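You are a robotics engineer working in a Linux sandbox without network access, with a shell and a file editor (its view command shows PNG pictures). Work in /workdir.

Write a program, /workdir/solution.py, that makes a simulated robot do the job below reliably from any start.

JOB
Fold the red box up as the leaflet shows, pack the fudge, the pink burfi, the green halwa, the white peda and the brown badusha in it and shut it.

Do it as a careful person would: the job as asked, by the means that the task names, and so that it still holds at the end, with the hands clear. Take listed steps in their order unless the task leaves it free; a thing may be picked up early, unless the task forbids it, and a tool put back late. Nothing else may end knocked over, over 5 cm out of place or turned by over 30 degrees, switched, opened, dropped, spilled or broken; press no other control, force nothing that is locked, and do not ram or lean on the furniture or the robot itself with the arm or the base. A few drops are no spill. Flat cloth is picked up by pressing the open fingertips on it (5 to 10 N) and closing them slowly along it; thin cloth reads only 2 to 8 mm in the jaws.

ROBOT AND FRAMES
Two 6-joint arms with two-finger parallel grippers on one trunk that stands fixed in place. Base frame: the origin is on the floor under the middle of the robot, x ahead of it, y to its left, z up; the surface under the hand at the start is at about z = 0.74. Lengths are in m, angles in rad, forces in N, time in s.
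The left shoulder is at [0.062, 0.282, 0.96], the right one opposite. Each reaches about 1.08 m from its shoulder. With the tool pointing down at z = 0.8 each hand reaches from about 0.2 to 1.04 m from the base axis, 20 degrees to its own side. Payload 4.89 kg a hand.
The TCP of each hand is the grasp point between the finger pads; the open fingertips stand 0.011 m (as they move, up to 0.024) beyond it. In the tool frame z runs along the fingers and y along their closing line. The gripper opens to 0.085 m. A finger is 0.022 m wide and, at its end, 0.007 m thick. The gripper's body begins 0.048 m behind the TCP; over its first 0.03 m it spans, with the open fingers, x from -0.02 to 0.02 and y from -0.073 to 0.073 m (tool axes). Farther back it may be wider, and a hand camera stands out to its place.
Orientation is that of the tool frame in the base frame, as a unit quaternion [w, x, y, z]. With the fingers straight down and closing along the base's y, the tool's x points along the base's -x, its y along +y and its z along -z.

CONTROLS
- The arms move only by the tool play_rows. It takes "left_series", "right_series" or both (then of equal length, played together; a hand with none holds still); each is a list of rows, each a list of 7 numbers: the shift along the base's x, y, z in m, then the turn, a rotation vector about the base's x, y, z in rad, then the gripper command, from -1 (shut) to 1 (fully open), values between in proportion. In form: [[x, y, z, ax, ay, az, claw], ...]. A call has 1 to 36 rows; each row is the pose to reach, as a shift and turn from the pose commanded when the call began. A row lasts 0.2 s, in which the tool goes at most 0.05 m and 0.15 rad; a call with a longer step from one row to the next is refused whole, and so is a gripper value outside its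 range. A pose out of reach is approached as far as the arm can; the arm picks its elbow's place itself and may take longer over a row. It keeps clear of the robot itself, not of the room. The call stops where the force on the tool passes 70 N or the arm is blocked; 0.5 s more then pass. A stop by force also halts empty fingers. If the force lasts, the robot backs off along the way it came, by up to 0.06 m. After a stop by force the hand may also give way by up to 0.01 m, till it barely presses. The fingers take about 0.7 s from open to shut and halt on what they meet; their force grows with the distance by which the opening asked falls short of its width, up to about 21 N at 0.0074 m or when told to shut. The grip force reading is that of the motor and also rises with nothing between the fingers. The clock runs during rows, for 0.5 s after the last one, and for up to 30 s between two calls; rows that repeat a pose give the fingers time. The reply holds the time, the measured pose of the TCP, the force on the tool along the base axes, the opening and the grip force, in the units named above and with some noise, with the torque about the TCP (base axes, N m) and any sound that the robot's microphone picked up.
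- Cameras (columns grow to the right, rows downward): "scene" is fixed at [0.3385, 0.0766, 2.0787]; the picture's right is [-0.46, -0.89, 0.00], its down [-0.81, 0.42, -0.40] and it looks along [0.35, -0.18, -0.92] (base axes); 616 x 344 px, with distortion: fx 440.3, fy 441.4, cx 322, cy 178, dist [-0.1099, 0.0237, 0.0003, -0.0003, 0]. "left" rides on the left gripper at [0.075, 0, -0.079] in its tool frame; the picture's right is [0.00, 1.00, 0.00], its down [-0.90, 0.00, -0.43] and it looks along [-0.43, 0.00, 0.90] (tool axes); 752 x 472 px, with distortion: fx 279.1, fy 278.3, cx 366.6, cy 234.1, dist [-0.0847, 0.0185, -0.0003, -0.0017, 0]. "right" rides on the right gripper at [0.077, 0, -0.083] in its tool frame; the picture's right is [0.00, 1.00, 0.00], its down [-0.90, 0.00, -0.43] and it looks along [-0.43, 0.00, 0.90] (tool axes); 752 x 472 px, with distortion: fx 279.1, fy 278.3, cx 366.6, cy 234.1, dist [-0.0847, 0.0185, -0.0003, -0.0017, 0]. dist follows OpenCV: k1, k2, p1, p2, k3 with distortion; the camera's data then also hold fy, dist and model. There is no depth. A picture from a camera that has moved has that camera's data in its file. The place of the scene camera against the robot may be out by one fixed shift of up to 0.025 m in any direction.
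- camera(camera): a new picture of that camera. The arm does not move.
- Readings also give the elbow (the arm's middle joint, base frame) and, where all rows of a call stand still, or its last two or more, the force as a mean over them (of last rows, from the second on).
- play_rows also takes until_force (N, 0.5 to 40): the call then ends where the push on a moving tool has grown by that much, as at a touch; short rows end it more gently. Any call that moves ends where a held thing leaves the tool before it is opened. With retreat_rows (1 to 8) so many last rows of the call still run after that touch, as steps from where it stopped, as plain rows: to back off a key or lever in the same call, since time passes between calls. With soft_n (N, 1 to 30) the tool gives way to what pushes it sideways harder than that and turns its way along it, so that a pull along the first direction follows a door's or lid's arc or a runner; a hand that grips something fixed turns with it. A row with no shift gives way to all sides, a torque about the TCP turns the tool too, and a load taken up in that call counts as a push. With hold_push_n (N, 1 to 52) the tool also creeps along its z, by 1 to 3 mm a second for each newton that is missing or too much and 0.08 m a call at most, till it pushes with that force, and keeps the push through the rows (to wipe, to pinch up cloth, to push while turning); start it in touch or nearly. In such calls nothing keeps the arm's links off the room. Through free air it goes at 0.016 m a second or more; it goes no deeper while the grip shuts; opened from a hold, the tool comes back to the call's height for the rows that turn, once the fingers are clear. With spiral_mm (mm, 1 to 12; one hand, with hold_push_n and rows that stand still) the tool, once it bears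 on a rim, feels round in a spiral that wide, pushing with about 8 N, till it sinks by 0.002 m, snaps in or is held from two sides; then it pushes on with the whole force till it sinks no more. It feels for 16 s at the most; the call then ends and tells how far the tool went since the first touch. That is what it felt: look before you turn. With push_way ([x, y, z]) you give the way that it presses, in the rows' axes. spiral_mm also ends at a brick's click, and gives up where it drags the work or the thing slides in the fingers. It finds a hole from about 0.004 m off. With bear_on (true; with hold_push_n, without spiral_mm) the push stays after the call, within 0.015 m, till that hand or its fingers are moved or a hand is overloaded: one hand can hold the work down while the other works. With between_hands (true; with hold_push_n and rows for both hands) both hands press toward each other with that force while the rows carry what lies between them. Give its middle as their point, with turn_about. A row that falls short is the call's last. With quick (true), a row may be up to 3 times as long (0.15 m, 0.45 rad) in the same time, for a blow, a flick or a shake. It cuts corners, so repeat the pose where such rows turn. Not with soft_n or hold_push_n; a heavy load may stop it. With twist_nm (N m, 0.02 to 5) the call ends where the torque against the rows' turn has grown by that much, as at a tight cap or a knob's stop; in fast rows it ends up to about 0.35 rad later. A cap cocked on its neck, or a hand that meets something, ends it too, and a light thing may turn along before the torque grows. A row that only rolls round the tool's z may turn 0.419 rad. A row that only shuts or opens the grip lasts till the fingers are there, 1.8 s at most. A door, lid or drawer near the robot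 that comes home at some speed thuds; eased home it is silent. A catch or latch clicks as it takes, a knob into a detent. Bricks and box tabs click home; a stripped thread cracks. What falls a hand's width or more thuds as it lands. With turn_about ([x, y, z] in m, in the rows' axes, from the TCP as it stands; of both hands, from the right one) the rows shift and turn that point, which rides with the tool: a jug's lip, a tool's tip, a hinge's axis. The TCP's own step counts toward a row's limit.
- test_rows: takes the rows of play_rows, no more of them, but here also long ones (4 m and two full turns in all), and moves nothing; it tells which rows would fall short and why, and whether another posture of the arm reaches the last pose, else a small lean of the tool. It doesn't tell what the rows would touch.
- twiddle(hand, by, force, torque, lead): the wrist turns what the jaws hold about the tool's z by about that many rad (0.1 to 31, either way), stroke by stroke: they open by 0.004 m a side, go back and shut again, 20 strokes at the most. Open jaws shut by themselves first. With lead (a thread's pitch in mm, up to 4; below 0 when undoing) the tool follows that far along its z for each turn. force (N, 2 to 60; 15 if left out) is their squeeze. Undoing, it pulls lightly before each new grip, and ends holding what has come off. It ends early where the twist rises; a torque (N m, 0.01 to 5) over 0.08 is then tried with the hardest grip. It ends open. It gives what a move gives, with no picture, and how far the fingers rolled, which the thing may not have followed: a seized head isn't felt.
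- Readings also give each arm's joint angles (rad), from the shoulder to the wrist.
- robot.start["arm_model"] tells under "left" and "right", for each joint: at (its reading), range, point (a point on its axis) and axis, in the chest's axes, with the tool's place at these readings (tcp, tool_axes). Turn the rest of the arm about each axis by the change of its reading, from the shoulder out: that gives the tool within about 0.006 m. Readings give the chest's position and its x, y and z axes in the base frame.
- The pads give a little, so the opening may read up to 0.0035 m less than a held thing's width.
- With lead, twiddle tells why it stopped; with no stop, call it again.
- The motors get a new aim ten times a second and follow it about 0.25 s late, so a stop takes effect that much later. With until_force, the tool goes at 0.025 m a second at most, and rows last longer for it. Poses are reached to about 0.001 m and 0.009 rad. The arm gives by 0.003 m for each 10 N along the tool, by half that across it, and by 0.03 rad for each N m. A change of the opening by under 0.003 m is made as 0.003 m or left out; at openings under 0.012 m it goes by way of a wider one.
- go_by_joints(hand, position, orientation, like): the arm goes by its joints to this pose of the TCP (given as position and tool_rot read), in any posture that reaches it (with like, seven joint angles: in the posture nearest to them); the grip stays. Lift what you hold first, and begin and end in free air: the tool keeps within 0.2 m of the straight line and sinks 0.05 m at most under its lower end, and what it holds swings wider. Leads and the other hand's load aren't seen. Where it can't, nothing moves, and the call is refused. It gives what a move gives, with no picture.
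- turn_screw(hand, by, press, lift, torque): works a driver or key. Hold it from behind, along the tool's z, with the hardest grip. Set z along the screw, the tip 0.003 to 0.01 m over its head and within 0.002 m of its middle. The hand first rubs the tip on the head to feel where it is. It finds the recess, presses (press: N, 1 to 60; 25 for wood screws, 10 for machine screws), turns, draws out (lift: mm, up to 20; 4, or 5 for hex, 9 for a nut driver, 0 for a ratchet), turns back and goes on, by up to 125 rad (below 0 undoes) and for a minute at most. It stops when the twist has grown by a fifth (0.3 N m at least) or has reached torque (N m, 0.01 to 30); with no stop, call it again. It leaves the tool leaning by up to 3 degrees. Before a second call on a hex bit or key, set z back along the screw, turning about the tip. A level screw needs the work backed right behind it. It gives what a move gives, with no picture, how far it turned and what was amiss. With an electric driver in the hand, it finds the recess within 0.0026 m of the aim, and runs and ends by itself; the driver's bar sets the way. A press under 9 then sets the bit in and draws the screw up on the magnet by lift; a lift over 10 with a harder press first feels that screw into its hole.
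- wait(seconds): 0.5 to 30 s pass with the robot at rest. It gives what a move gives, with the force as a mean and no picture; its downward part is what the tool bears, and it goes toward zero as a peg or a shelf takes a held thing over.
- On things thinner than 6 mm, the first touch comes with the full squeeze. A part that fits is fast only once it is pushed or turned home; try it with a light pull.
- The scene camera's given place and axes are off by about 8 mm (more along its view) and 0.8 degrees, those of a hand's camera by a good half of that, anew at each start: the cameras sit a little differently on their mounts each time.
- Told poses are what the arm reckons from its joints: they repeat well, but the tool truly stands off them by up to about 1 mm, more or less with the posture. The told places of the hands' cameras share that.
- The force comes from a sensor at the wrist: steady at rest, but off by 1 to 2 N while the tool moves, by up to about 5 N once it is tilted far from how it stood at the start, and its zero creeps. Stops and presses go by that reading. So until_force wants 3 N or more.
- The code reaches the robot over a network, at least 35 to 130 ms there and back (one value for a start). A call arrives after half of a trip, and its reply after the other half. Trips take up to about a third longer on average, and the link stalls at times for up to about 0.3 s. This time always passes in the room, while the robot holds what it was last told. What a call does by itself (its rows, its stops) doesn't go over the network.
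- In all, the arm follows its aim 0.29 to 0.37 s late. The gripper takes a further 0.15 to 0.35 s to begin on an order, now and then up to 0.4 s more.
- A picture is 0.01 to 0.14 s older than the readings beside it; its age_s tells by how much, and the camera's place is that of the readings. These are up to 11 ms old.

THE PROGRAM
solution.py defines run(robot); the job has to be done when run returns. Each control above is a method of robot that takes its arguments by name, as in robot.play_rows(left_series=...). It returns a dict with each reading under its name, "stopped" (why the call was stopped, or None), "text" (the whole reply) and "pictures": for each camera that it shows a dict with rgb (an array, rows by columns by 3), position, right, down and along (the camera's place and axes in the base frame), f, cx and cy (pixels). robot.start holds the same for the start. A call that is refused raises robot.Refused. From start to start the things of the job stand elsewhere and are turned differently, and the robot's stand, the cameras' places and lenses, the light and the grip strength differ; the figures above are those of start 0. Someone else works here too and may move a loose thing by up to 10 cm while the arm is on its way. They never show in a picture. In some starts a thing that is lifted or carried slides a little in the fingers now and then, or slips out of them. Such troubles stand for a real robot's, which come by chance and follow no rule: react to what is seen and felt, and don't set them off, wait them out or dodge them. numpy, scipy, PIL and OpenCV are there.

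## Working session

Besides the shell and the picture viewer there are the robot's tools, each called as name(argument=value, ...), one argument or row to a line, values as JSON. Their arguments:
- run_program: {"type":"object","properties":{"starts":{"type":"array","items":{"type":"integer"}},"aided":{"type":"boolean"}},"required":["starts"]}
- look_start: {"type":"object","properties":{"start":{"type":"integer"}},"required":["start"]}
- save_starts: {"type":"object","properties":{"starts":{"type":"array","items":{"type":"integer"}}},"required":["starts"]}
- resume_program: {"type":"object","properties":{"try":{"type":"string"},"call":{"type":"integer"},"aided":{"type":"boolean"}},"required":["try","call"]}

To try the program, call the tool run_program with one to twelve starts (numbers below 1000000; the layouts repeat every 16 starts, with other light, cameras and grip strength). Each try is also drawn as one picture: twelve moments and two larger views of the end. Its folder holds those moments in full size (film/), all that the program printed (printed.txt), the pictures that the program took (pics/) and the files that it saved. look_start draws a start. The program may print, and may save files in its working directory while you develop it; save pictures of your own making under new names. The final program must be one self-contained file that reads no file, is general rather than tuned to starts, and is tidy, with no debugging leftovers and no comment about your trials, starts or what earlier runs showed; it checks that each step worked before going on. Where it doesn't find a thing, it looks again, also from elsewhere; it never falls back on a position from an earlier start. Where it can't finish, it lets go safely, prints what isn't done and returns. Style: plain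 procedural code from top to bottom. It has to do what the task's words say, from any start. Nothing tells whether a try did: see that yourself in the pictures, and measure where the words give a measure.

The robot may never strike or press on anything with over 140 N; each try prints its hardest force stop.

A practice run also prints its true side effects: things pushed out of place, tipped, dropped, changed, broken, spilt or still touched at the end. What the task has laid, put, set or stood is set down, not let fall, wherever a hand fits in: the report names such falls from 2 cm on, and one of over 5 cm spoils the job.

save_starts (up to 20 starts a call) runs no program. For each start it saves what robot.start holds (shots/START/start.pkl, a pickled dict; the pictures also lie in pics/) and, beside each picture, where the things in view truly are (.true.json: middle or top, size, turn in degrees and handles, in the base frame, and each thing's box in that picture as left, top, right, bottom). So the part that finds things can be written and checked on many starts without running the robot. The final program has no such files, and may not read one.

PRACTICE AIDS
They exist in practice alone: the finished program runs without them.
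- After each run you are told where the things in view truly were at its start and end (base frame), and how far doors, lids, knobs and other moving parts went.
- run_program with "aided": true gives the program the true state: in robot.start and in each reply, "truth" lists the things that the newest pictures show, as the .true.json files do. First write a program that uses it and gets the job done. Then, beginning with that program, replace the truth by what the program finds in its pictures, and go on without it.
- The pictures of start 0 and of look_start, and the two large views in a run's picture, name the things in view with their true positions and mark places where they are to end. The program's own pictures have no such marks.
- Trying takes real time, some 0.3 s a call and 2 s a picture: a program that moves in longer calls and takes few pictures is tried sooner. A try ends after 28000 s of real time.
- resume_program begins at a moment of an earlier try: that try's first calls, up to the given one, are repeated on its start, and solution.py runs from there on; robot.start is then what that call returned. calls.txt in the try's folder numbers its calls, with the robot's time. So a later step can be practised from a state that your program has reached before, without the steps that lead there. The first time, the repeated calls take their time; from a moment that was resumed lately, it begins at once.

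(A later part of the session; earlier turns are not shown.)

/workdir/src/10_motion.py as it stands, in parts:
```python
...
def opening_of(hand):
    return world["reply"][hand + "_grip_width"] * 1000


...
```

```bash
cd /workdir && for d in runs/057_start*; do echo "== $d"; echo "n $(grep -c '^note' $d/log.txt) missed $(grep '^note' $d/log.txt | grep -c MISSED) bang $(grep '^note' $d/log.txt | grep -c '!') left $(grep '^note' $d/log.txt | grep -c LEFT) long $(grep '^note' $d/log.txt | grep -c 's)')"; grep '^note' $d/log.txt | grep -E 'MISSED|!|LEFT|s\)' | cut -c1-330; done; cat src/40_pack.py
```

```text
== runs/057_start19
n 70 missed 0 bang 0 left 0 long 3
note 16 57.12>57.2/0.0 56.33>56.4/0.1 55.54>55.6/0.8 55.12>56.0/1.3(1.8s) | 1.1 
note 23 57.12>57.6/0.0 56.73>56.8/0.1(1.8s) 55.94>56.0/0.7 55.32>56.4/0.6 | 0.1 
note 37 57.12>56.8/0.0 55.93>56.0/0.8 55.37>55.6/1.0 55.12>55.6/0.6(1.8s) | 0.5 
== runs/057_start24
n 70 missed 0 bang 0 left 0 long 0
== runs/057_start32
n 70 missed 0 bang 0 left 0 long 1
note 62 57.12>56.9/0.0 56.03>56.0/0.8 55.35>55.6/1.4(1.8s) | 0.9 
== runs/057_start8
n 70 missed 0 bang 0 left 0 long 0


# ---------------------------------------------------------------- packing

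SLOTS = {  # name: u and v in the box, the azimuth of the hand's camera there, and how far the hand may lean that way
    "fudge": (1, -2, -90, 36),
    "pink burfi": (52, 0, 180, 26),
    "green halwa": (-47, 0, 180, 8),
    "white peda": (2, -43, -90, 10),
    "brown badusha": (2, 42, -90, 26),
}
FLOOR = 3.0
SOFT_GRIP = (0.3, 0.88, 0.55)  # mm that the sweet gives for each N, mm to close under its width, N that hold it
FIRM_GRIP = (0.0, 1.15, 1.8)


def sweet_pose(name, place, camera, lean, opening):
    """The pose that has the jaws round a sweet that lies on `place`. `camera` is an azimuth of the base frame."""
    axes = attitude(camera, lean, camera, 0)
    middle = place + UP * (SWEETS[name][2] / 2 + lean / 15) / 1000
    return middle - axes[:, 2] * (tip_reach(SWEETS[name][0]) - 0.005), axes, SWEETS[name][0] + opening


def lying_at(name):
    x, y, _ = world["sweets"][name]
    return np.array([x, y, world["table"] + TRAY_TOP / 1000])


def slot_pose(name, lean):
    u, v, side, most = SLOTS[name]
    return sweet_pose(name, on_box([u, v, FLOOR + 2]), world["box"][2] + side, min(lean, most), 0)


def off_slot(name):
    return np.hypot(*(in_box(lying_at(name))[:2] - SLOTS[name][:2]))


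def finger_room(name, camera, lean):
    """How far, in mm, a hand round this sweet stays clear of the other sweets and of the box's walls."""
    others = np.vstack([sweet_outline(other, pose[2]) + lying_at(other) for other, pose in world["sweets"].items()
                        if other != name])
    room = []
    for points, beside, beyond in ((others, 11 + lean / 4, 18), (on_box(RIMS["base"][0] * 0.95), 16 + lean, 38)):
        across, along, _ = np.abs((points - lying_at(name)) @ turn(UP, camera)).T * 1000
        room.append(np.maximum(across - beside, along - SWEETS[name][0] / 2 - beyond).min())
    return min(room)


def plan_grip(name):
    """The hand that is to take this sweet, the azimuth of its camera and its lean."""
    def cost(choice):
        hand, camera, lean = choice
        poses = above(sweet_pose(name, lying_at(name), camera, lean, 0), 45), above(slot_pose(name, lean), 70)
        now, taking, placing = (twist(hand, pose) for pose in (world[hand], *poses))
        past_stop = max(0, abs(taking) - 130, abs(taking - now) - 170, abs(taking - placing) - 170)
        return (sum(max(0, 18 - spare_reach(hand, pose) * 1000) ** 2 for pose in poses) / 2
                + max(0, 12 - finger_room(name, camera, lean)) * 5 + lean * 0.5 + max(0, lean - SLOTS[name][3])
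                + abs(taking) * 0.1 + abs(taking - now) * 0.04 + past_stop * 10 + 30 * (hand == "right"))

    pitch = 15 if name in ROUND else 90 if SWEETS[name][0] == SWEETS[name][1] else 180
    cameras = world["sweets"][name][2] + 90 + np.arange(0, 360, pitch)
    return min(((hand, camera, lean) for hand in HANDS for camera in cameras for lean in range(0, 37, 3)), key=cost)


def look_over_table(name):
    """Find the sweets anew from high above, and look from other places too while the named one does not show."""
    stand_back()
    views = take("left", "right", "scene")
    if name not in find_sweets(views, SWEETS) or not find_sweets(views, [name], 0.6):
        return
    for shift in ([0.06, -0.1, -0.06], [-0.16, 0.06, 0]):
        play({hand: [(world[hand][0] + shift, DOWN, 0.0)] for hand in HANDS})
        if not find_sweets(take("left", "right", "scene"), [name], 0.6):
            return


def hover_over(name):
    """Bring a hand just above the sweet, and find the sweet from there. Returns the plan for the grip."""
    look_over_table(name)
    for height in (58, 58, 88, 88, 58, 58):
        start = lying_at(name)
        hand, camera, lean = plan_grip(name)
        park("left" if hand == "right" else "right")
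        hover = above(sweet_pose(name, start, camera, lean, 12), height)
        move(hand, above(world[hand], 75), above(hover, 90 if hand == "left" else 200), hover)
        if find_sweets(take(hand, "scene"), [name]) or np.linalg.norm(lying_at(name) - start) > 0.03:
            look_over_table(name)
            continue
        plan = plan_grip(name)
        if np.linalg.norm(lying_at(name) - start) < 0.012 and plan[0] == hand and abs(wrap(plan[1] - camera)) < 50:
            return plan
    raise Trouble(f"the {name} is not to be found")


def squeeze(hand):
    """The grip force, as the mean of three readings at rest."""
    return np.mean([world["robot"].wait(seconds=0.5)[hand + "_finger_force"] for _ in range(3)])


def holds_sweet(hand):
    return any(squeeze(hand) > 0.22 for _ in range(2))


def grip_lightly(hand, name):
    """Close on the sweet again and again, each time by about 1 mm under the width felt the time before.

    That sets it straight between the pads, and holds it without a dent.
    """
    give, under, enough = SOFT_GRIP if name == "fudge" else FIRM_GRIP
    length = SWEETS[name][0]
    width = length + 2
    for tries in range(14):
        asked = width - under - 0.04 * max(0, tries - 6)
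        set_jaws(hand, asked + 5 + 0.3 * tries)
        set_jaws(hand, asked)
        newtons = squeeze(hand)
        if newtons > enough and asked < length - 0.65 + 0.25 * max(0, tries - 4):
            return
        if newtons < 0.2 and opening_of(hand) < length - 0.3:
            length = opening_of(hand)
        width = max(length, opening_of(hand) + give * newtons)
    raise Trouble(f"the fingers have missed the {name}")


def set_down(hand, pose):
    """Lower the sweet in this hand toward the pose till it rests, and let it go."""
    pose = (*pose[:2], world[hand][2])
    move(hand, above(world[hand], 70), above(pose, 70), above(pose, 30), step=15, loaded=True)
    move(hand, pose, step=1.5, until_force=3)
    set_jaws(hand, pose[2] + 8)
    world["taken from"] = None
    move(hand, above(world[hand], 75), step=15)


def pack_sweet(name):
    """Take a sweet, carry it low over the table, lift it over the wall and set it down in its place in the box."""
    drag_box()
    let_go()
    hand, camera, lean = hover_over(name)
    if np.abs(in_box(lying_at(name))[:2]).max() < 66 and (off_slot(name) < 12 or finger_room(name, camera, lean) < 0):
        return
    grip = sweet_pose(name, lying_at(name), camera, lean, 12)
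    go(hand, above(grip, 58))
    if move(hand, grip, step=5, until_force=4) and np.linalg.norm(measured(hand)[0] - grip[0]) > 0.004:
        raise Trouble(f"the fingers met something beside the {name}")
    grip_lightly(hand, name)
    world["taken from"] = hand, world[hand]
    low, high = above(world[hand], 42), above((*slot_pose(name, lean)[:2], world[hand][2]), 70)
    parts = [part for part in np.linspace(0, 1, 21)
             if np.abs(in_box(low[0] + low[1][:, 2] * 0.02 + (high[0] - low[0]) * part)[:2]).max() > 165]
    outside = low[0] + (high[0] - low[0]) * [1, 1, 0] * max(parts, default=0), *low[1:]
    if move(hand, low, outside, above(outside, 70), high, step=20, loaded=True) or not holds_sweet(hand):
        world["sweets"][name] = (*on_box(tips(hand))[:2], world["sweets"][name][2])
        raise Trouble(f"the {name} slipped out of the fingers")
    start = world["box"]
    look()
    if apart(start, world["box"]) > 15 or not world["taken from"]:
        raise Trouble("the box was moved")
    set_down(hand, slot_pose(name, lean))
    world["sweets"][name] = (*on_box([*SLOTS[name][:2], 0])[:2], world["box"][2] + SLOTS[name][2] + 90)
    if find_sweets(take("left", "right", "scene"), [name], 0.025):
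        raise Trouble(f"the {name} is not in its place in the box")
```

```bash
cd /workdir && cat src/25_look.py src/50_shut.py src/60_run.py
```

```text
# ---------------------------------------------------------------- keeping track of the things

def sees_box(views, box, bends):
    """Whether the pictures show red, and hardly any table, where the box is taken to be."""
    frames = panel_frames(box, bends)
    inside = np.concatenate([view["box"][silhouette(view, frames) > 0] for view in views])
    return (inside > 0).sum() > 1500 and (inside < 0).sum() < 0.15 * (inside > 0).sum()


def bent_creases():
    """The creases that have been bent and are still free to spring."""
    return [name for name, angle in world["bends"].items() if angle and name not in world["locked"]]


def look(*creases):
    """Find the box anew, wherever it has got to, and measure the named creases."""
    for yaws, reach in ((range(-24, 25, 6), 0.16), (range(0, 360, 6), 0.6), (range(0, 360, 6), 0.6)):
        views = take("left", "right", "scene")
        box, bends = world["box"], world["bends"]
        found = search_box(views, box, yaws, reach)
        if apart(found, box) > 12:
            found = search_box(views, found, range(-4, 5, 2), 0.04)
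            box = max((box, found), key=lambda pose: cover(views, pose, bends))
        bends = search_bends(views, box, bends, creases)
        box, bends, count = fit_box(views, box, bends, sorted({*creases, *bent_creases()}))
        if count > 80 and sees_box(views, box, bends):
            world["box"] = box
            world["bends"].update({name: bends[name] for name in creases})
            return views
        if reach > 0.5:
            stand_back()
        creases = [name for name in PANELS if name not in world["locked"]]
    raise Trouble("the box is not to be seen")


def stand_back():
    """Let go, and take both hands up to where their cameras have the whole table in view."""
    if world["taken from"] and holds_sweet(world["taken from"][0]):
        set_down(*world["taken from"])
    for hand in HANDS:
        if opening_of(hand) > 1.5 and grip_force(hand) > 1:
            set_jaws(hand, min(opening_of(hand) + 20, FULL_OPEN))
    world.update({"pinching": False, "holding": None, "taken from": None, "white": {}})
    play({hand: [above(world[hand], 240)] for hand in HANDS}, step=25)
    play({"left": [(np.array([0.8, 0.17, 1.12]), DOWN, 0.0)], "right": [(np.array([0.74, -0.27, 1.12]), DOWN, 0.0)]})


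def park(hand):
    """Take a hand out of the other's way, to a place beyond its own end of the box from which it sees the box."""
    pose = tips_at([300 if hand == "right" else -330, -40, 240], attitude(-90))
    if np.linalg.norm(world[hand][0] - pose[0]) > 0.03:
        move(hand, above(world[hand], 200), pose)


def overlook(*creases, u=60.0):
    """Look at the box with the right hand's camera from high above it."""
    pose = tips_at([u, 60, 200], attitude(-90))
    move("right", above(world["right"], 130), above(pose, 130))
    return look(*creases)


def reach_for(hand, pose, height=110.0):
    """Travel to a pose at the box while nothing holds it, with another look from just above."""
    start = world["box"]
    move(hand, above(world[hand], height), above(pose, height))
    look()
    if apart(start, world["box"]) > 15:
        raise Trouble("the box was moved")
    travel(hand, follow(pose, start, world["box"]), height)


def find_sweets(views, names, reach=0.14):
    """Find these sweets anew, each near where it was seen last. Returns those that do not show."""
    found = {name: find_sweet(views, name, np.array(world["sweets"][name]), reach) for name in names}
    world["sweets"].update({name: pose for name, pose in found.items() if pose})
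    return [name for name in names if not found[name]]


def note_tray(views):
    """The tray lies under the row of sweets. Keep points along its rim, and the sweets' own places."""
    middle = find_sweet(views, "green halwa", np.array([0.85, 0.1]), 0.7)
    if middle is None:
        return False
    found = {name: find_sweet(views, name, np.array(middle), 0.24) for name in SWEETS}
    if not all(pose or name == "white peda" for name, pose in found.items()):
        return False
    world["sweets"] = {name: pose or world["sweets"].get(name, middle) for name, pose in found.items()}
    places = np.array([pose[:2] for pose in world["sweets"].values()])
    along, across = np.linalg.svd(places - places.mean(axis=0))[2]
    rim = rim_marks(both_halves((-150, 60), (150, 60)), 10)[0][:, :2] / 1000
    world["tray"] = np.vstack([(places.min(axis=0) + places.max(axis=0)) / 2 + rim @ [along, across], places])
    return True


def survey():
    """Find the blank, the table's near edge and the tray."""
    first = [digest(camera, picture) for camera, picture in world["robot"].start["pictures"].items()]
    stand_back()
    for shift in (0.07, -0.16, 0.0):
        views = take("left", "right", "scene")
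        world["edge"] = find_edge(first + views)
        box = search_box(views, (0.75, -0.15, 0.0), range(0, 360, 6), 0.7)
        world["box"] = fit_box(views, box, world["bends"], calibrate=("left", "right", "scene"))[0]
        if sees_box(views, world["box"], world["bends"]) and note_tray(views):
            return
        play({hand: [(world[hand][0] + [shift, 0, 0], DOWN, 0.0)] for hand in HANDS})
    raise Trouble("the blank or a sweet is not to be seen")


def calibrate():
    """Work out how the cameras sit on their mounts, from views of the flat blank with the hands turned two ways."""
    for _ in range(3):
        views = []
        for left, right in (((-215, 0, 0), (330, 0, 180)), ((-150, 50, -90), (90, 70, -90))):
            poses = {"left": tips_at([*left[:2], 170], attitude(left[2], 15, 215)),
                     "right": tips_at([*right[:2], 180], attitude(right[2]))}
            play({hand: [above(world[hand], 130), poses[hand]] for hand in HANDS})
            before = world["box"]
            views += look()
        if apart(before, world["box"]) < 10:
            for _ in range(2):
                world["box"] = fit_box(views, world["box"], world["bends"], calibrate=("left", "right", "scene"))[0]
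            return
    raise Trouble("the blank does not lie still")


# ---------------------------------------------------------------- where to work

BLANK = [(-138, 138, 128), (-192, 328, 78), (138, 280, 115)]


def clearance(box, zones):
    """How far, in mm, the tray stays off these zones (from u, to u, half width) of a box at this pose."""
    u, v = ((world["tray"] - box[:2]) @ turn(UP, box[2])[:2, :2] * 1000).T
    return min(np.maximum.reduce([low - u, u - high, np.abs(v) - half]).min() for low, high, half in zones)


def best_place(duties, zones, depths, y):
    """The pose of the box, near this y and along the table's edge, at which the hands reach all their `duties`
    and the tray is out of the `zones`. `depths` are the distances from the edge to choose from, the best first."""
    def cost(box):
        spare = min(spare_reach(hand, follow(pose, world["box"], box)) for hand, pose in duties) * 1000
        return (max(0, 25 - spare) ** 2 + max(0, -clearance(box, zones)) ** 2 * 0.5 + abs(box[1] - y) * 300
                + abs(off_edge(box[:2]) - depths[0]) * 3000 + abs(box[2] + 90 - angle) * 8)

    x, angle = world["edge"]
    places = [(x + (depth - side * sin(angle)) / cos(angle), side, angle - 90 + skew)
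              for depth in depths for side in np.arange(-0.4, y + 0.05, 0.015) for skew in (-10, -5, 0, 5)]
    return min(places, key=cost)


def way_round(goal, zones):
    """Poses that take the box to `goal` without pushing the tray."""
    start = np.array(world["box"])
    goal = np.array([*goal[:2], start[2] + wrap(goal[2] - start[2])])

    def route(aside):
        via = (start + goal) / 2 + [0, -aside, 0]
        count = int(apart(start, goal) / 30 + aside / 0.015) + 1
        return [a + (b - a) * part for a, b in ((start, via), (via, goal)) for part in np.arange(1, count + 1) / count]

    return max((route(aside) for aside in np.arange(0, 0.13, 0.02)),
               key=lambda poses: min(8, *[clearance(pose, zones) for pose in poses]))


# ---------------------------------------------------------------- shutting

LID_HINGE = np.array([85.5, 0.0, 52.3])


def sweep_lid():
    """Push the back wall up and the lid two thirds over, against the left hand in front of the box."""
    reach_for("left", tips_at([-90, 0, 25], rolling_axes(50, 15)), 90)
    route = [tips_at(ray(angle) * 204.5 + [93, 0, -16.5], attitude(0)) for angle in range(15, 91, 5)]
    for angle in range(10, 61, 5):
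        axes, normal = attitude(0, np.interp(angle, [10, 55], [0, 40]), 0), ray(angle)
        touch = [81.9, 0, 52.4] + ray(90 + angle) * np.interp(angle, [10, 60], [135, 80]) + normal * 1.5
        route.append(tips_at(touch + normal * tip_drop(axes, box_axes() @ normal), axes))
    travel("right", tips_at([325, 0, 40], attitude(0)), 200)
    work("right", *route[:19], step=10)
    if move("right", *route[19:], step=5, until_force=12):
        raise Trouble("the lid's wings do not go into the box")
    world["bends"].update({"back wall": 90.0, "lid": 58.0})


def corner_pose(lid, flap, clear=0.0):
    """The left hand with one pad on the lid and one on its flap, when the lid points at the elevation `lid`
    and the flap is bent by `flap`."""
    crease = LID_HINGE + 152 * ray(lid)
    on_lid = crease - 30 * ray(lid) + 1.5 * ray(lid - 90)
    on_flap = crease + 22 * ray(lid + flap) + 1.5 * ray(lid + flap - 90)
    span = on_lid - on_flap
    axes = rolling_axes(np.degrees(np.arctan2(span[2], span[0])), 15)
    middle = (on_lid + on_flap) / 2 + UP * (tip_drop(rolling_axes(0, 15)) + clear)
    return tips_at(middle, axes, float(np.linalg.norm(span)))


def tuck_flap():
    """Take the lid over with the left hand, bend its flap in behind the front wall and press it home.

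    The right hand stands behind the back wall meanwhile, so that the box can't give way.
    """
    go("left", shifted("left", [-45, 0, 0]), shifted("left", [-45, 0, 120]), corner_pose(150, 50, 30))
    look("lid")
    work("left", corner_pose(150, 50, 30), corner_pose(150, 50), corner_pose(154, 55), step=6)
    axes = attitude(0, 25, 0)
    stop = np.array([86.2 + tip_drop(axes, box_axes()[:, 0]), 0, 34])
    go("right", shifted("right", [40, 0, 15]), tips_at(stop + [25, 0, 50], axes), tips_at(stop + [25, 0, 0], axes))
    work("right", tips_at(stop, axes), step=4)
    stages = (155, 65), (156, 75), (157, 85), (158, 95), (159, 103), (163, 103), (167, 103)
    work("left", *[corner_pose(lid, flap) for lid, flap in stages], step=2)
    on_lid = LID_HINGE + 122 * ray(167) + 1.5 * ray(77)
    route = [tips_at(on_lid - 20 * ray(lean) + UP * 1.7, rolling_axes(lean, 15), 40) for lean in (25, 15, 5, -3)]
    work("left", *route, step=5)
    feel("left", -UP, 32, 9)
    home = tips("left")[2] < 62
    let_up("left", 70)
    go("right", shifted("right", [30, 0, 0]), shifted("right", [30, 0, 100]))
    if not home:
        raise Trouble("the lid's flap did not go in behind the front wall")


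def shut_lid():
    drag_box()
    let_go()
    park("right")
    sweep_lid()
    tuck_flap()
    world["bends"].update({"back wall": 88.0, "lid": 92.0, "flap": 87.0})
    stand_back()
    look("back wall", "lid")
    if world["bends"]["back wall"] + world["bends"]["lid"] < 172:
        raise Trouble("the lid does not stay shut")


# ---------------------------------------------------------------- the job

STEPS = [
    ("laying the blank out", lay_out),
    *[(f"folding the {SIDES[side]} side", fold_side, side) for side in SIDES],
    *[(f"folding the {SIDES[side]} {ENDS[end]} ear", fold_ear, end, side)
      for end, side in ((1, -1), (1, 1), (-1, 1), (-1, -1))],
    ("raising the front wall", raise_front),
    ("rolling the inner wall over", roll_front),
    ("locking the inner wall", click_front),
    ("drawing the box to the tray", bring_over),
    *[(f"folding the lid's {SIDES[side]} wing", fold_wing, side) for side in SIDES],
    ("folding the lid's flap", fold_flap),
    *[(f"setting the {SIDES[side]} back ear", crimp_ear, side) for side in SIDES],
    ("raising the back wall", raise_back_wall),
    ("pressing the front wall home", seat_front),
    *[(f"packing the {name}", pack_sweet, name) for name in SWEETS],
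    ("shutting the lid", shut_lid),
]


def run(robot):
    world.update({"robot": robot, "reply": robot.start, "table": TABLE_Z, "heard": "", "white": {}, "sweets": {},
                  "holding": None, "pinching": False, "taken from": None,
                  "mounts": {camera: np.zeros(6) for camera in (*HANDS, "scene")},
                  "bends": dict.fromkeys(PANELS, 0.0), "locked": ["base"]})
    world.update({hand: (*measured(hand), FULL_OPEN) for hand in HANDS})
    to_do = list(STEPS)
    try:
        survey()
        while to_do:
            persist(*to_do[0][1:])
            to_do.pop(0)
        print("The box is folded, packed and shut.")
    except (Trouble, robot.Refused) as trouble:
        print(f"Stopped, since {trouble}. Not done: {', '.join(step[0] for step in to_do)}.")
        stand_back()
```

```bash
cd /workdir && printf '\nLAST = 99\ndef patch(): pass\n' > dev/exp.py && python3 - <<'E'
p='src/40_pack.py'; s=open(p).read()
old='''        if newtons < 0.2 and opening_of(hand) < length - 0.3:
            length = opening_of(hand)
        width = max(length, opening_of(hand) + give * newtons)
'''
new='''        felt = opening_of(hand) + give * newtons
        if newtons < 0.2:
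            length = felt if felt < length - 0.3 else length
            felt = min(felt, width - 0.07)
        width = max(length, felt)
'''
assert old in s
open(p,'w').write(s.replace(old,new))
E
grep -n "STEP\|TROUBLE" runs/056_start44/log.txt | head -12; cat lg; cat dev/wrap.py
```

```text
3:STEP 0 lay_out call 5 cpu 5
28:STEP 1 fold_side -1 call 45 cpu 11
52:STEP 2 fold_side 1 call 74 cpu 13
81:  !! TROUBLE the far side did not come up
100:  !! TROUBLE the far side did not come up
119:  !! TROUBLE the far side did not come up
146:STEP 3 fold_ear 1 -1 call 194 cpu 22
152:STEP 4 fold_ear 1 1 call 201 cpu 23
158:STEP 5 fold_ear -1 1 call 208 cpu 24
173:STEP 6 fold_ear -1 -1 call 228 cpu 26
187:STEP 7 raise_front call 247 cpu 28
216:STEP 8 roll_front call 281 cpu 30
#!/bin/bash
# lg RUN_START [from [to]] : log of a run ; lg s RUN : short form of all starts of a run
if [ "$1" = s ]; then for d in /workdir/runs/$2_*; do echo "== $d"; grep -E "^  !!|^place|^edge|^note|short|would|heard|passed|blocked" $d/log.txt | cut -c1-${3:-200}; cat $d/printed.txt | tail -5 | cut -c1-400; done; exit; fi
d=$(ls -d /workdir/runs/$1* | tail -1); sed -n "${2:-1},${3:-\$}p" $d/log.txt | cut -c1-170


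# ================= development wrapper =================
import pickle, sys
np.set_printoptions(suppress=True, linewidth=200)
TRUE = {}
SHORTN = {'right side': 'RS', 'left side': 'LS', 'right front ear': 'RFE', 'left front ear': 'LFE', 'right back ear': 'RBE', 'left back ear': 'LBE',
          'front wall': 'FW', 'wall top': 'WT', 'inner wall': 'IW', 'back wall': 'BW', 'lid': 'LID', 'lid flap': 'FLAP', 'right lid wing': 'RW', 'left lid wing': 'LW'}
LOG = []
class Spy:
    def __init__(s, robot):
        s.r = robot; s.start = robot.start; s.Refused = robot.Refused; s.n = OFFSET; s.shown = {}
        s.take(robot.start)
    def take(s, r):
        for t in r.get('truth', []): TRUE[t['name']] = t
    def __getattr__(s, name):
        f = getattr(s.r, name)
        def call(**kw):
            r = f(**kw); s.n += 1; s.take(r)
            fr = sys._getframe(1); names = []
            while fr and fr.f_code.co_name != 'run':
                if fr.f_code.co_name not in ('play', 'move', 'go', 'work', '<listcomp>'): names.append(fr.f_code.co_name)
                fr = fr.f_back
            line = '%d t%.0f %s ' % (s.n, r.get('clock', 0), '<'.join(names[:2]))
            if name == 'camera':
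                pickle.dump(dict(pic=r['pictures'][kw['camera']], truth=r.get('truth'), box=world.get('box'), reply={k: v for k, v in world['reply'].items() if k not in ('pictures', 'truth')}, by=names), open('c%03d.pkl' % s.n, 'wb'))
                line += 'CAM ' + kw['camera'] + ' '
            elif 'box' in world:
                for h in HANDS:
                    if h + '_series' in kw or name == 'wait':
                        w, x, y, z = r[h + '_tool_rot']; A = Rotation.from_quat([x, y, z, w]).as_matrix()
                        p = in_box(np.array(r[h + '_position']) + A[:, 2] * tip_reach(r[h + '_grip_width'] * 1000))
                        line += '%s(%.1f %.1f %.1f) F(%.1f %.1f %.1f) ' % (h[0], *p, *(box_axes().T @ r[h + '_ft_force']))
                        if r[h + '_grip_width'] > 0.001: line += 'w%.1f g%.1f ' % (r[h + '_grip_width'] * 1000, r[h + '_finger_force'])
            for t in r.get('truth', []):
                if t['name'] == 'red box' and 'box' in world: v = '(%.0f %.0f %.0f y%.0f t%.0f)' % (*in_box(t['centre']), wrap(t['yaw'] + 90 - world['box'][2]), t['tilt']); k = 'box'
                elif 'now' in t: v = '%d' % round(t['now']); k = SHORTN.get(t['name'][8:], t['name'])
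                else: continue
                if s.shown.get(k, '0') != v: line += '%s=%s ' % (k, v); s.shown[k] = v
            extra = [l for l in r['text'].split('\n') if not l.startswith(('left_', 'right_', 'chest', 'clock', 'truth', 'pictures', 'taken')) and 'joints allow' not in l]
            line += ' '.join(extra).replace('the force on the tool changed by as much as was asked; the commanded pose now lies on the row\'s line, as far along as the tool got', 'touch').replace('stopped in row', 'STOP')[:170]
            if name == 'play_rows' or '=' in line: open('log.txt', 'a').write(line + '\n')
            return r
        return call

def see(*cams):
    for c in cams: world['robot'].camera(camera=c)

def angles():
    print({SHORTN[k[8:]]: round(t['now']) for k, t in TRUE.items() if 'now' in t and k[8:] in SHORTN})

MINE = {'near side': 'right side', 'far side': 'left side', 'near front ear': 'right front ear', 'far front ear': 'left front ear', 'near back ear': 'right back ear', 'far back ear': 'left back ear',
        'flap': 'lid flap', 'near wing': 'right lid wing', 'far wing': 'left lid wing'}
def note(*a): open('log.txt', 'a').write(' '.join(map(str, a)) + '\n')
_look, _fit_box, _sees_box, _stand_back = look, fit_box, sees_box, stand_back
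DBG = {}
def fit_box(*a, **k):
    r = _fit_box(*a, **k); DBG['count'] = r[2]; return r
def sees_box(views, box, bends):
    frames = panel_frames(box, bends)
    inside = np.concatenate([view["box"][silhouette(view, frames) > 0] for view in views])
    DBG['share'] = (inside < 0).sum() / max(1, (inside > 0).sum()); ok = _sees_box(views, box, bends)
    if not ok: note('  !! sees_box fails', DBG, np.round(box, 3))
    return ok
def look(*creases):
    views = _look(*creases); line = '  LOOK n%d s%.3f ' % (DBG['count'], DBG['share'])
    if 'red box' in TRUE:
        t = TRUE['red box']; line += 'err(%.1f %.1f y%.1f) ' % (*in_box(t['centre'])[:2], wrap(t['yaw'] + 90 - world['box'][2]))
    for n, a in world['bends'].items():
        t = TRUE.get('red box ' + MINE.get(n, n))
        if n == 'base': continue
        if n in creases or (t and 'now' in t and abs(t['now'] - a) > 8): line += '%s %.0f/%s ' % (SHORTN[MINE.get(n, n)], a, t and round(t['now']))
    note(line); save_world(); return views
def save_world():
    pickle.dump({k: v for k, v in world.items() if k not in ('robot', 'reply')}, open('w%03d.pkl' % world['robot'].n, 'wb'))
def stand_back():
    e = sys.exc_info()[1]
    if e: note('  !! TROUBLE', e)
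    _stand_back()
_find_sweets = find_sweets
def find_sweets(views, names, *a):
    r = _find_sweets(views, names, *a); line = '  SWEET '
    for n in names:
        p, t = world['sweets'][n], TRUE.get(n)
        if n in r: line += n + ' NONE '
        elif t: line += '%s err(%.1f %.1f y%.0f) at(%.0f %.0f %.0f t%.0f) ' % (n[-5:], (p[0] - t['centre'][0]) * 1000, (p[1] - t['centre'][1]) * 1000, 0 if n in ROUND else wrap(p[2] - t['yaw'], 90), *in_box(t['centre']), t['tilt'])
    note(line); save_world(); return r

_squeeze = squeeze
def squeeze(hand):
    f = _squeeze(hand); note('  SQ %.1f>%.1f/%.1f' % (world[hand][2], opening_of(hand), f)); return f
_persist, _run = persist, run
import time
def persist(step, *a):
    world['step'] = [t[1:] for t in STEPS].index((step, *a)); save_world()
    note('STEP', world['step'], step.__name__, *a, 'call', world['robot'].n, 'cpu %.0f' % time.process_time())
    try: _persist(step, *a)
    except Trouble as e:
        note('  !! FAILED', e); raise
    if world['step'] >= LAST: world['step'] += 1; save_world(); note('STEP', world['step'], 'end call', world['robot'].n); angles(); raise Done
class Done(Exception): pass
def run(robot):
    robot = Spy(robot)
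    try:
        if STATE is None: return _run(robot)
        world.update(pickle.loads(STATE), robot=robot, reply=robot.start)
        if 'left_position' not in robot.start: world['reply'] = robot.wait(seconds=0.5)
        patch()
        try:
            for t in STEPS[world['step']:]: persist(*t[1:])
        except Trouble as e: print('FAILED', e); stand_back()
    except Done: pass
```

```bash
cd /workdir && ./lg 056_start44 28 146; grep -n "STEP [123] " runs/055_start28/log.txt
```

```text
STEP 1 fold_side -1 call 45 cpu 11
46 t56 reach_for<hold l(-50.8 0.3 115.0) F(0.0 0.9 0.6) 
  LOOK n681 s0.004 
50 t59 travel<reach_for l(-50.3 0.1 14.2) F(-0.1 0.8 0.9) 
51 t61 feel<hold l(-50.1 0.3 6.9) F(0.5 0.9 2.3) STOP 9 (left hand): touch
52 t63 bear_down<hold l(-50.0 0.4 5.1) F(-6.0 -8.0 44.0) 
53 t64 bear_down<hold l(-50.0 0.3 5.2) F(-1.6 -2.5 44.6) 
  LOOK n640 s0.003 
57 t70 travel<raise_edge r(10.4 -137.9 6.1) F(0.3 0.7 0.0) 
58 t72 feel<raise_edge r(11.2 -137.3 0.1) F(-0.3 0.6 1.3) STOP 6 (right hand): touch
59 t74 feel<raise_edge r(10.6 -131.9 0.3) F(-0.2 -0.8 0.1) STOP 6 (right hand): touch
60 t76 raise_edge<fold_side r(10.9 -129.4 0.0) F(2.9 -16.3 6.1) 
61 t77 raise_edge<fold_side r(11.6 -127.8 4.2) F(4.9 -15.8 -0.2) 
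62 t79 raise_edge<fold_side r(12.0 -125.2 11.8) F(3.7 -16.6 0.2) 
63 t81 raise_edge<fold_side r(12.2 -121.3 20.4) F(4.7 -18.8 4.0) 
64 t82 raise_edge<fold_side r(12.3 -116.5 28.4) F(4.6 -17.7 6.3) 
65 t84 raise_edge<fold_side r(12.2 -109.7 36.8) F(3.5 -14.1 8.9) 
66 t86 raise_edge<fold_side r(10.1 -140.7 33.4) F(0.4 0.5 0.1) 
67 t90 travel<over_fold r(55.9 -147.3 6.0) F(0.4 0.2 0.5) 
68 t93 feel<over_fold r(55.7 -129.5 5.8) F(-0.4 -1.6 0.4) STOP 15 (right hand): touch
69 t98 over_fold<fold_side r(55.8 -43.9 24.6) F(-0.3 -14.8 13.9) 
70 t101 over_fold<fold_side r(55.2 -107.6 78.4) F(0.2 0.1 -0.6) 
71 t104 overlook<expect r(60.1 59.6 200.0) F(0.3 0.5 0.1) 
  LOOK n604 s0.005 RS 73/None 
STEP 2 fold_side 1 call 74 cpu 13
75 t106 let_up<let_go l(-50.7 -5.7 20.9) F(-0.2 0.7 0.5) 
76 t109 slide_blank<fold_side l(-162.2 0.3 113.3) F(0.4 -0.3 0.0) r(216.0 0.7 110.5) F(0.4 0.6 0.7) 
  LOOK n567 s0.003 
80 t111 slide_blank<fold_side l(-161.7 5.3 14.4) F(-0.8 -0.1 0.5) 
81 t113 feel<slide_blank l(-161.7 5.1 7.1) F(0.0 0.0 2.1) STOP 8 (left hand): touch
82 t115 slide_blank<fold_side r(214.7 3.9 11.6) F(0.9 0.6 0.3) 
83 t117 feel<slide_blank r(214.5 3.9 5.0) F(0.8 1.0 1.2) STOP 8 (right hand): touch
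  LOOK n352 s0.004 
87 t120 slide_blank<fold_side l(-156.4 12.6 6.8) F(-1.1 -2.2 4.9) r(219.2 -9.5 5.0) F(-0.3 3.6 6.1) 
88 t122 slide_blank<fold_side l(-156.5 12.6 113.4) F(-0.3 0.6 0.7) r(219.6 -11.0 111.4) F(0.7 0.7 -0.2) 
  LOOK n579 s0.005 
92 t124 reach_for<hold l(-49.8 0.2 114.6) F(0.4 0.4 0.4) 
  LOOK n608 s0.003 
96 t126 travel<reach_for l(-49.8 1.0 14.2) F(-0.4 0.3 1.0) 
97 t129 feel<hold l(-50.1 0.8 6.9) F(0.3 1.2 2.6) STOP 9 (left hand): touch
98 t131 bear_down<hold l(-49.9 0.8 5.1) F(-7.4 -7.5 44.0) 
99 t132 bear_down<hold l(-49.9 0.9 5.2) F(1.1 -0.2 44.7) 
  LOOK n576 s0.004 
103 t137 travel<raise_edge r(9.9 136.8 7.2) F(0.1 0.1 0.6) 
104 t139 travel<raise_edge r(9.3 138.7 4.2) F(-0.1 0.1 0.4) 
105 t141 feel<raise_edge r(9.6 138.6 0.3) F(0.0 0.2 0.5) STOP 5 (right hand): touch
106 t142 feel<raise_edge r(9.7 135.5 1.1) F(-0.5 1.7 -0.1) STOP 5 (right hand): touch
107 t144 raise_edge<fold_side r(10.1 133.8 0.5) F(0.1 14.8 1.2) 
108 t146 raise_edge<fold_side r(10.5 132.3 8.0) F(1.1 16.6 -0.5) 
109 t147 raise_edge<fold_side r(9.8 106.3 9.3) F(0.3 0.8 -0.4) 
110 t149 raise_edge<fold_side r(9.4 140.5 9.8) F(-0.1 -0.2 -0.2) 
111 t153 travel<over_fold r(54.7 146.9 5.4) F(0.0 0.2 0.0) 
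112 t157 feel<over_fold r(54.5 123.2 5.5) F(0.2 0.8 -0.4) 
  !! TROUBLE the far side did not come up
113 t161 stand_back<stand_back l(-52.0 -0.5 216.4) F(0.0 0.7 0.1) r(54.6 123.2 239.9) F(-0.4 0.6 -0.6) 
114 t164 stand_back<stand_back l(-436.4 15.5 356.4) F(0.1 -0.7 -0.3) r(0.7 -60.1 355.5) F(-0.3 0.8 0.1) 
  LOOK n768 s0.003 RS 73/None LS -1/None RFE -15/None RBE -15/None 
118 t168 reach_for<hold l(-50.4 0.2 113.9) F(0.3 0.1 0.6) 
  LOOK n729 s0.008 
122 t170 travel<reach_for l(-50.1 -0.2 14.2) F(-0.1 0.4 0.2) 
123 t173 feel<hold l(-49.8 0.1 6.8) F(0.3 0.9 2.4) STOP 9 (left hand): touch
124 t175 bear_down<hold l(-50.4 0.3 5.1) F(-6.6 -8.7 44.0) 
125 t176 bear_down<hold l(-50.3 0.2 5.2) F(-0.2 -1.0 43.9) 
  LOOK n637 s0.008 
129 t182 travel<raise_edge r(10.6 136.5 6.0) F(0.2 0.3 0.2) 
130 t184 feel<raise_edge r(10.8 136.8 0.4) F(0.0 0.3 0.6) STOP 6 (right hand): touch
131 t185 feel<raise_edge r(10.2 135.8 1.2) F(-0.7 1.2 -0.2) STOP 4 (right hand): touch
132 t187 raise_edge<fold_side r(10.3 129.3 2.6) F(-0.2 5.0 6.9) 
133 t189 raise_edge<fold_side r(10.2 161.2 0.2) F(0.2 -2.9 4.6) 
134 t193 travel<over_fold r(55.1 148.5 3.0) F(0.3 -0.0 0.4) 
135 t194 travel<over_fold r(54.7 147.2 5.5) F(0.3 0.4 -0.1) 
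136 t198 feel<over_fold r(54.8 122.8 5.8) F(0.2 1.2 -0.5) 
  !! TROUBLE the far side did not come up
137 t201 stand_back<stand_back l(-52.6 -1.2 216.7) F(0.0 1.1 0.6) r(54.6 122.9 240.2) F(0.6 0.5 -0.5) 
138 t204 stand_back<stand_back l(-432.7 16.9 356.1) F(0.7 -0.5 -0.2) r(4.1 -58.7 356.1) F(0.5 1.2 -0.6) 
  LOOK n771 s0.002 RS 73/None LS -1/None RFE -15/None RBE -16/None 
142 t208 reach_for<hold l(-49.6 -0.4 113.9) F(-0.4 0.4 0.6) 
  LOOK n737 s0.008 
146 t211 travel<reach_for l(-49.6 0.1 13.5) F(0.3 0.8 0.9) 
147 t213 feel<hold l(-49.8 0.4 7.0) F(0.8 1.0 2.6) STOP 9 (left hand): touch
148 t215 bear_down<hold l(-49.7 0.5 5.2) F(-5.6 -7.9 43.6) 
149 t217 bear_down<hold l(-49.6 0.6 5.4) F(-1.5 -3.2 44.4) 
  LOOK n636 s0.009 
153 t223 travel<raise_edge r(10.0 138.1 5.9) F(-0.5 0.9 0.1) 
154 t224 feel<raise_edge r(10.0 137.9 0.4) F(-0.3 0.7 0.2) STOP 6 (right hand): touch
155 t226 feel<raise_edge r(10.1 134.9 2.3) F(0.0 -1.4 2.0) STOP 5 (right hand): touch
156 t228 raise_edge<fold_side r(9.8 127.0 2.9) F(-1.2 6.5 9.7) 
157 t229 raise_edge<fold_side r(9.9 115.0 3.9) F(-0.2 1.3 -0.4) 
158 t231 raise_edge<fold_side r(9.7 150.3 4.6) F(-0.1 -0.1 -0.7) 
159 t235 travel<over_fold r(54.9 148.3 6.0) F(0.1 0.8 -0.3) 
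160 t239 feel<over_fold r(55.1 123.8 5.1) F(0.0 1.1 -0.3) 
  !! TROUBLE the far side did not come up
161 t243 stand_back<stand_back l(-50.9 -0.9 216.1) F(0.1 0.9 0.2) r(54.5 124.3 239.7) F(-0.6 0.4 -1.2) 
162 t246 stand_back<stand_back l(-430.5 18.9 356.0) F(-0.0 -0.6 -0.1) r(6.8 -55.0 355.8) F(-0.1 1.0 -0.5) 
  LOOK n777 s0.004 RS 73/None LS -1/None RFE -15/None RBE -15/None 
166 t251 reach_for<hold l(-49.8 -0.3 114.8) F(0.0 0.5 0.6) 
  LOOK n742 s0.008 
170 t253 travel<reach_for l(-49.8 0.2 13.6) F(0.0 0.6 0.5) 
171 t255 feel<hold l(-49.9 0.2 6.8) F(0.7 0.9 2.3) STOP 9 (left hand): touch
172 t257 bear_down<hold l(-49.9 0.2 5.1) F(-8.2 -7.4 43.6) 
173 t259 bear_down<hold l(-49.9 0.3 5.2) F(-0.5 -1.1 43.9) 
  LOOK n634 s0.010 
177 t265 travel<raise_edge r(9.5 137.4 6.8) F(-0.1 -0.1 0.5) 
178 t266 feel<raise_edge r(10.1 136.9 0.1) F(-0.5 0.3 0.2) STOP 6 (right hand): touch
179 t268 feel<raise_edge r(9.3 135.4 0.2) F(-0.8 1.9 -0.3) STOP 3 (right hand): touch
180 t270 raise_edge<fold_side r(10.0 133.6 0.3) F(0.5 16.1 -0.3) 
181 t271 raise_edge<fold_side r(10.5 132.1 8.6) F(0.9 16.2 -0.7) 
182 t273 raise_edge<fold_side r(11.0 129.5 16.8) F(1.9 16.4 0.2) 
183 t275 raise_edge<fold_side r(11.0 125.3 25.3) F(1.4 16.9 3.6) 
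184 t276 raise_edge<fold_side r(11.2 119.5 32.9) F(1.5 15.7 7.3) 
185 t278 raise_edge<fold_side r(10.8 112.9 39.3) F(0.9 13.9 9.7) 
186 t280 raise_edge<fold_side r(9.4 141.5 32.6) F(-0.4 0.0 -0.7) 
187 t284 travel<over_fold r(55.6 148.3 5.2) F(-0.5 0.1 0.1) 
188 t287 feel<over_fold r(55.2 134.6 5.8) F(-0.5 0.6 0.2) STOP 12 (right hand): touch
189 t292 over_fold<fold_side r(55.2 52.4 26.1) F(-0.2 15.6 11.0) 
190 t295 over_fold<fold_side r(55.2 113.1 77.6) F(-0.4 0.7 -0.8) 
191 t297 overlook<expect r(60.6 59.8 199.4) F(-0.1 0.4 -0.8) 
  LOOK n614 s0.005 LS 74/None 
STEP 3 fold_ear 1 -1 call 194 cpu 22
30:STEP 1 fold_side -1 call 45 cpu 10
54:STEP 2 fold_side 1 call 74 cpu 12
110:STEP 3 fold_ear 1 -1 call 145 cpu 17
```

```bash
cd /workdir && cat dev/resume.py; cat mk.sh; ls runs/056_start44 | grep '^w' | head -20; ./lg 055_start28 54 90
```

```text
import sys,glob,pickle,re
# resume.py -> fresh run; resume.py RUN STEP [CALL] -> dev/state.py with the world as saved before that step (or at CALL); prints the call
if len(sys.argv)<2: open('/workdir/dev/state.py','w').write('\nSTATE = None; OFFSET = 0\n'); sys.exit()
d=glob.glob('/workdir/runs/'+sys.argv[1])[0]
n=int(sys.argv[3]) if len(sys.argv)>3 else int(re.search(r'^STEP %s .*call (\d+)'%sys.argv[2],open(d+'/log.txt').read(),re.M).group(1))
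w=pickle.load(open(d+'/w%03d.pkl'%n,'rb')); w['step']=int(sys.argv[2])
open('/workdir/dev/state.py','w').write('\nSTATE = %r; OFFSET = %d\n' % (pickle.dumps(w),n))
print(d.split('/')[-1],'call',n)
#!/bin/bash
cd /workdir
if [ "$1" = final ]; then cat src/*.py > solution.py; else cat src/*.py dev/wrap.py dev/state.py dev/exp.py > solution.py; fi
python3 -m py_compile solution.py && wc -l solution.py
w005.pkl
w009.pkl
w016.pkl
w021.pkl
w025.pkl
w032.pkl
w037.pkl
w041.pkl
w045.pkl
w049.pkl
w056.pkl
w074.pkl
w079.pkl
w086.pkl
w091.pkl
w095.pkl
w102.pkl
w117.pkl
w121.pkl
w128.pkl
STEP 2 fold_side 1 call 74 cpu 12
75 t105 let_up<let_go l(-49.9 -6.3 20.9) F(0.3 1.1 -0.3) box=(-1 -3 2 y0 t0) 
76 t108 slide_blank<fold_side l(-162.4 0.8 112.8) F(0.1 0.6 0.0) r(215.2 0.2 111.0) F(-0.4 0.0 -0.2) 
  LOOK n625 s0.006 err(-0.6 1.0 y0.0) 
80 t111 slide_blank<fold_side l(-162.0 5.3 14.6) F(0.6 0.2 0.4) box=(-1 1 2 y0 t0) 
81 t113 feel<slide_blank l(-161.8 5.2 7.8) F(-0.1 0.7 1.9) STOP 9 (left hand): touch
82 t114 slide_blank<fold_side r(215.4 3.1 11.4) F(0.0 0.1 0.1) 
83 t116 feel<slide_blank r(215.3 3.3 4.9) F(-0.4 0.3 1.3) STOP 8 (right hand): touch
  LOOK n403 s0.002 err(-1.1 0.9 y0.1) 
87 t119 slide_blank<fold_side l(-160.9 13.8 7.1) F(-0.8 -3.0 7.4) r(214.9 -10.7 4.7) F(-0.2 2.9 5.7) box=(-0 1 2 y-3 t0) 
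88 t121 slide_blank<fold_side l(-160.8 14.6 113.8) F(0.0 0.5 0.0) r(215.3 -13.1 111.3) F(0.2 0.1 -1.0) box=(-0 -0 2 y-3 t0) 
89 t0 take<look CAM left box=(-1 1 2 y1 t0) 
  LOOK n621 s0.008 err(-1.3 0.6 y-0.1) 
92 t123 reach_for<hold l(-50.6 0.0 113.9) F(0.1 1.2 0.4) box=(-1 1 2 y-0 t0) 
  LOOK n607 s0.010 err(-1.2 0.7 y-0.1) 
96 t126 travel<reach_for l(-49.8 0.4 13.8) F(0.0 1.2 0.6) 
97 t128 feel<hold l(-49.8 0.4 7.6) F(1.1 1.4 2.2) box=(-1 1 1 y-0 t0) STOP 9 (left hand): touch
98 t130 bear_down<hold l(-49.8 0.5 5.9) F(-5.8 -8.3 42.9) 
99 t132 bear_down<hold l(-49.9 0.5 6.0) F(1.5 0.6 45.3) box=(-1 2 1 y-0 t0) 
  LOOK n546 s0.005 err(-1.4 1.9 y-0.1) 
103 t138 travel<raise_edge r(9.4 137.8 6.1) F(-0.0 -0.4 0.3) 
104 t139 feel<raise_edge r(9.7 138.1 -0.1) F(-0.1 -0.7 0.2) STOP 6 (right hand): touch
105 t141 feel<raise_edge r(10.0 134.7 0.5) F(0.5 1.0 -1.0) STOP 5 (right hand): touch
106 t143 raise_edge<fold_side r(9.7 126.8 2.7) F(1.0 4.5 6.7) 
107 t144 raise_edge<fold_side r(10.1 158.6 0.1) F(0.8 -3.6 5.0) 
108 t148 travel<over_fold r(55.1 148.6 3.5) F(-0.1 -0.4 0.0) 
109 t149 travel<over_fold r(54.9 147.8 5.5) F(-0.3 0.2 -0.2) 
110 t154 feel<over_fold r(54.9 123.4 5.8) F(0.2 -0.7 -0.2) 
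  !! TROUBLE the far side did not come up
111 t157 stand_back<stand_back l(-52.0 -2.0 215.3) F(0.5 1.6 -0.1) r(54.7 123.7 238.9) F(0.0 0.0 -1.0) box=(-3 -1 2 y-0 t0) 
112 t160 stand_back<stand_back l(-435.7 4.1 356.3) F(0.2 0.3 -0.2) r(3.9 -65.5 356.0) F(0.3 0.7 -0.4) 
  LOOK n780 s0.002 err(-0.6 1.1 y-0.3) RS 73/76 LS -1/0 RFE -14/-14 RBE -13/-14 
116 t165 reach_for<hold l(-50.0 -0.2 114.9) F(0.5 1.6 0.3) box=(-1 1 2 y-0 t0) 
  LOOK n665 s0.014 err(-0.6 1.0 y-0.3) 
120 t167 travel<reach_for l(-49.9 0.3 14.2) F(0.7 1.4 0.3) 
121 t169 feel<hold l(-50.2 0.1 7.6) F(1.0 1.2 2.2) box=(-1 1 1 y-0 t0) STOP 9 (left hand): touch
122 t171 bear_down<hold l(-49.8 0.2 5.6) F(-6.7 -7.8 43.6) 
```

```bash
cd /workdir && python3 - <<'E'
import glob,re
for f in sorted(glob.glob('runs/05[3-6]_*/log.txt')):
    L=open(f).read().split('\n'); out=[]; cur=None
    for l in L:
        m=re.match(r'\d+ t\d+ (\S+) [lr]\(([-\d. ]+)\) F\(([-\d. ]+)\)',l)
        if not m: continue
        if m[1].startswith('raise_edge<'):
            p=list(map(float,m[2].split())); F=list(map(float,m[3].split()))
            if cur is None: cur=[m[1][16:20]]; out.append(cur)
            cur.append((p[2],sum(x*x for x in F)**.5,F[2]))
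        else: cur=None
    print(f[5:17],' | '.join('%s z%.1f fz%.0f n%d %.0f'%(c[0],c[1][0],c[1][2],len(c)-3,c[-2][1]) for c in out))
E
```

```text
053_start19/ 
053_start8/l 
054_start19/ side z0.2 fz7 n5 19 | side z0.2 fz0 n5 17 | _fro z4.6 fz6 n6 16 | wing z1.7 fz6 n5 18 | wing z2.3 fz-0 n5 18 | flap z-0.1 fz3 n5 17
054_start21/ side z-0.1 fz7 n5 18 | side z0.3 fz2 n5 17 | _fro z4.2 fz5 n6 16 | wing z1.6 fz7 n5 18 | wing z2.0 fz1 n5 17 | flap z0.1 fz3 n5 19
054_start22/ side z0.1 fz8 n5 19 | side z0.8 fz-0 n5 17 | _fro z4.4 fz4 n6 15 | wing z1.9 fz7 n5 19 | wing z1.9 fz2 n5 17 | flap z-0.2 fz5 n5 17Traceback (most recent call last):
  File "<stdin>", line 12, in <module>
  File "<stdin>", line 12, in <genexpr>
TypeError: must be real number, not str
```

```bash
cd /workdir && cat > v/edges.py <<'E'
import glob,re,sys
for f in sorted(glob.glob('/workdir/runs/'+sys.argv[1]+'_*/log.txt')):
    L=open(f).read().split('\n'); out=[]; cur=None
    for l in L:
        m=re.match(r'\d+ t\d+ (\S+) [lr]\(([-\d. ]+)\) F\(([-\d. ]+)\)',l)
        if not m: continue
        if m[1].startswith('raise_edge<'):
            p=list(map(float,m[2].split())); F=list(map(float,m[3].split()))
            if cur is None: cur=[m[1][16:20]]; out.append(cur)
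            cur.append((p[2],sum(x*x for x in F)**.5,F[2]))
        else: cur=None
    print(f[5:17],' | '.join('%s z%.1f fz%.0f n%d %.0f'%(c[0],c[1][0],c[1][2],len(c)-3,c[-2][1]) for c in out if len(c)>2))
E
python3 v/edges.py '05[4-6]'
```

```text
dir/runs/054 side z0.2 fz7 n5 19 | side z0.2 fz0 n5 17 | _fro z4.6 fz6 n6 16 | wing z1.7 fz6 n5 18 | wing z2.3 fz-0 n5 18 | flap z-0.1 fz3 n5 17
dir/runs/054 side z-0.1 fz7 n5 18 | side z0.3 fz2 n5 17 | _fro z4.2 fz5 n6 16 | wing z1.6 fz7 n5 18 | wing z2.0 fz1 n5 17 | flap z0.1 fz3 n5 19
dir/runs/054 side z0.1 fz8 n5 19 | side z0.8 fz-0 n5 17 | _fro z4.4 fz4 n6 15 | wing z1.9 fz7 n5 19 | wing z1.9 fz2 n5 17 | flap z-0.2 fz5 n5 17
dir/runs/054 side z-1.2 fz6 n5 17 | side z0.5 fz1 n5 16 | _fro z5.3 fz4 n6 16 | wing z1.9 fz6 n5 16 | wing z2.2 fz1 n5 18 | flap z0.0 fz3 n5 18
dir/runs/054 side z-0.1 fz8 n4 1 | side z0.2 fz-0 n5 18 | _fro z4.6 fz6 n6 15 | wing z1.8 fz8 n5 19 | wing z1.9 fz1 n5 17 | flap z0.1 fz3 n5 17
dir/runs/054 side z0.3 fz8 n5 18 | side z0.9 fz0 n5 17 | _fro z4.6 fz7 n6 15 | wing z2.0 fz8 n5 18 | wing z2.3 fz1 n5 19 | flap z0.1 fz2 n5 18
dir/runs/055 side z0.4 fz8 n5 18 | side z0.8 fz0 n5 17 | _fro z4.0 fz5 n6 15 | wing z2.1 fz6 n5 18 | wing z2.4 fz1 n5 16 | flap z0.7 fz4 n5 19
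dir/runs/055 side z-0.4 fz8 n5 19 | side z0.8 fz0 n5 17 | _fro z4.0 fz4 n6 16 | wing z1.8 fz8 n5 17 | wing z2.2 fz-0 n5 18 | flap z0.2 fz2 n5 17
dir/runs/055 side z0.0 fz6 n5 17 | side z2.7 fz7 n0 8 | side z0.5 fz0 n5 18 | _fro z5.0 fz6 n6 15 | wing z2.0 fz6 n5 18 | wing z2.2 fz-0 n5 17 | flap z0.2 fz4 n5 17
dir/runs/055 side z-0.5 fz7 n5 18 | side z-0.1 fz2 n5 17 | _fro z4.7 fz4 n6 16 | wing z1.6 fz7 n5 20 | wing z1.6 fz1 n5 17 | flap z-0.2 fz4 n5 16
dir/runs/055 side z-0.4 fz6 n5 17 | side z-0.2 fz0 n5 17 | _fro z4.3 fz4 n6 15 | wing z1.5 fz6 n5 18 | wing z1.8 fz0 n5 17 | flap z0.0 fz3 n5 16
dir/runs/055 side z-0.2 fz7 n5 19 | side z0.6 fz1 n5 16 | _fro z4.0 fz4 n6 17 | wing z1.7 fz7 n5 18 | wing z1.7 fz1 n5 18 | flap z-0.1 fz3 n5 16
dir/runs/056 side z-1.0 fz8 n5 18 | side z-1.0 fz3 n5 18 | _fro z4.4 fz4 n6 16 | wing z0.9 fz6 n5 17 | wing z1.2 fz0 n5 18 | flap z-1.0 fz4 n5 17
dir/runs/056 side z-0.2 fz6 n5 17 | side z0.7 fz1 n5 16 | _fro z5.2 fz3 n6 16 | wing z-1.5 fz7 n5 19 | wing z2.3 fz0 n5 18 | flap z0.2 fz5 n5 16
dir/runs/056 side z-0.4 fz6 n5 18 | side z0.1 fz0 n5 16 | _fro z4.1 fz4 n6 14 | wing z1.4 fz8 n5 18 | wing z2.0 fz1 n5 17 | flap z-0.5 fz4 n5 17
dir/runs/056 side z-0.3 fz7 n5 19 | side z-0.2 fz0 n5 17 | _fro z4.2 fz5 n6 16 | wing z1.9 fz7 n5 18 | wing z2.2 fz1 n5 17 | flap z-0.1 fz2 n5 17
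dir/runs/056 side z0.0 fz6 n5 17 | side z0.5 fz1 n2 1 | side z2.6 fz7 n0 9 | side z2.9 fz10 n1 1 | side z0.3 fz-0 n5 17 | _fro z4.4 fz4 n6 15 | wing z2.0 fz5 n5 18 | wing z2.5 fz2 n5 16 | flap z0.5 fz3 n5 17
dir/runs/056 side z-0.2 fz9 n5 17 | side z0.0 fz0 n5 16 | _fro z4.1 fz3 n6 15 | wing z1.7 fz8 n5 20 | wing z1.7 fz1 n5 18 | flap z-0.2 fz4 n5 17
```

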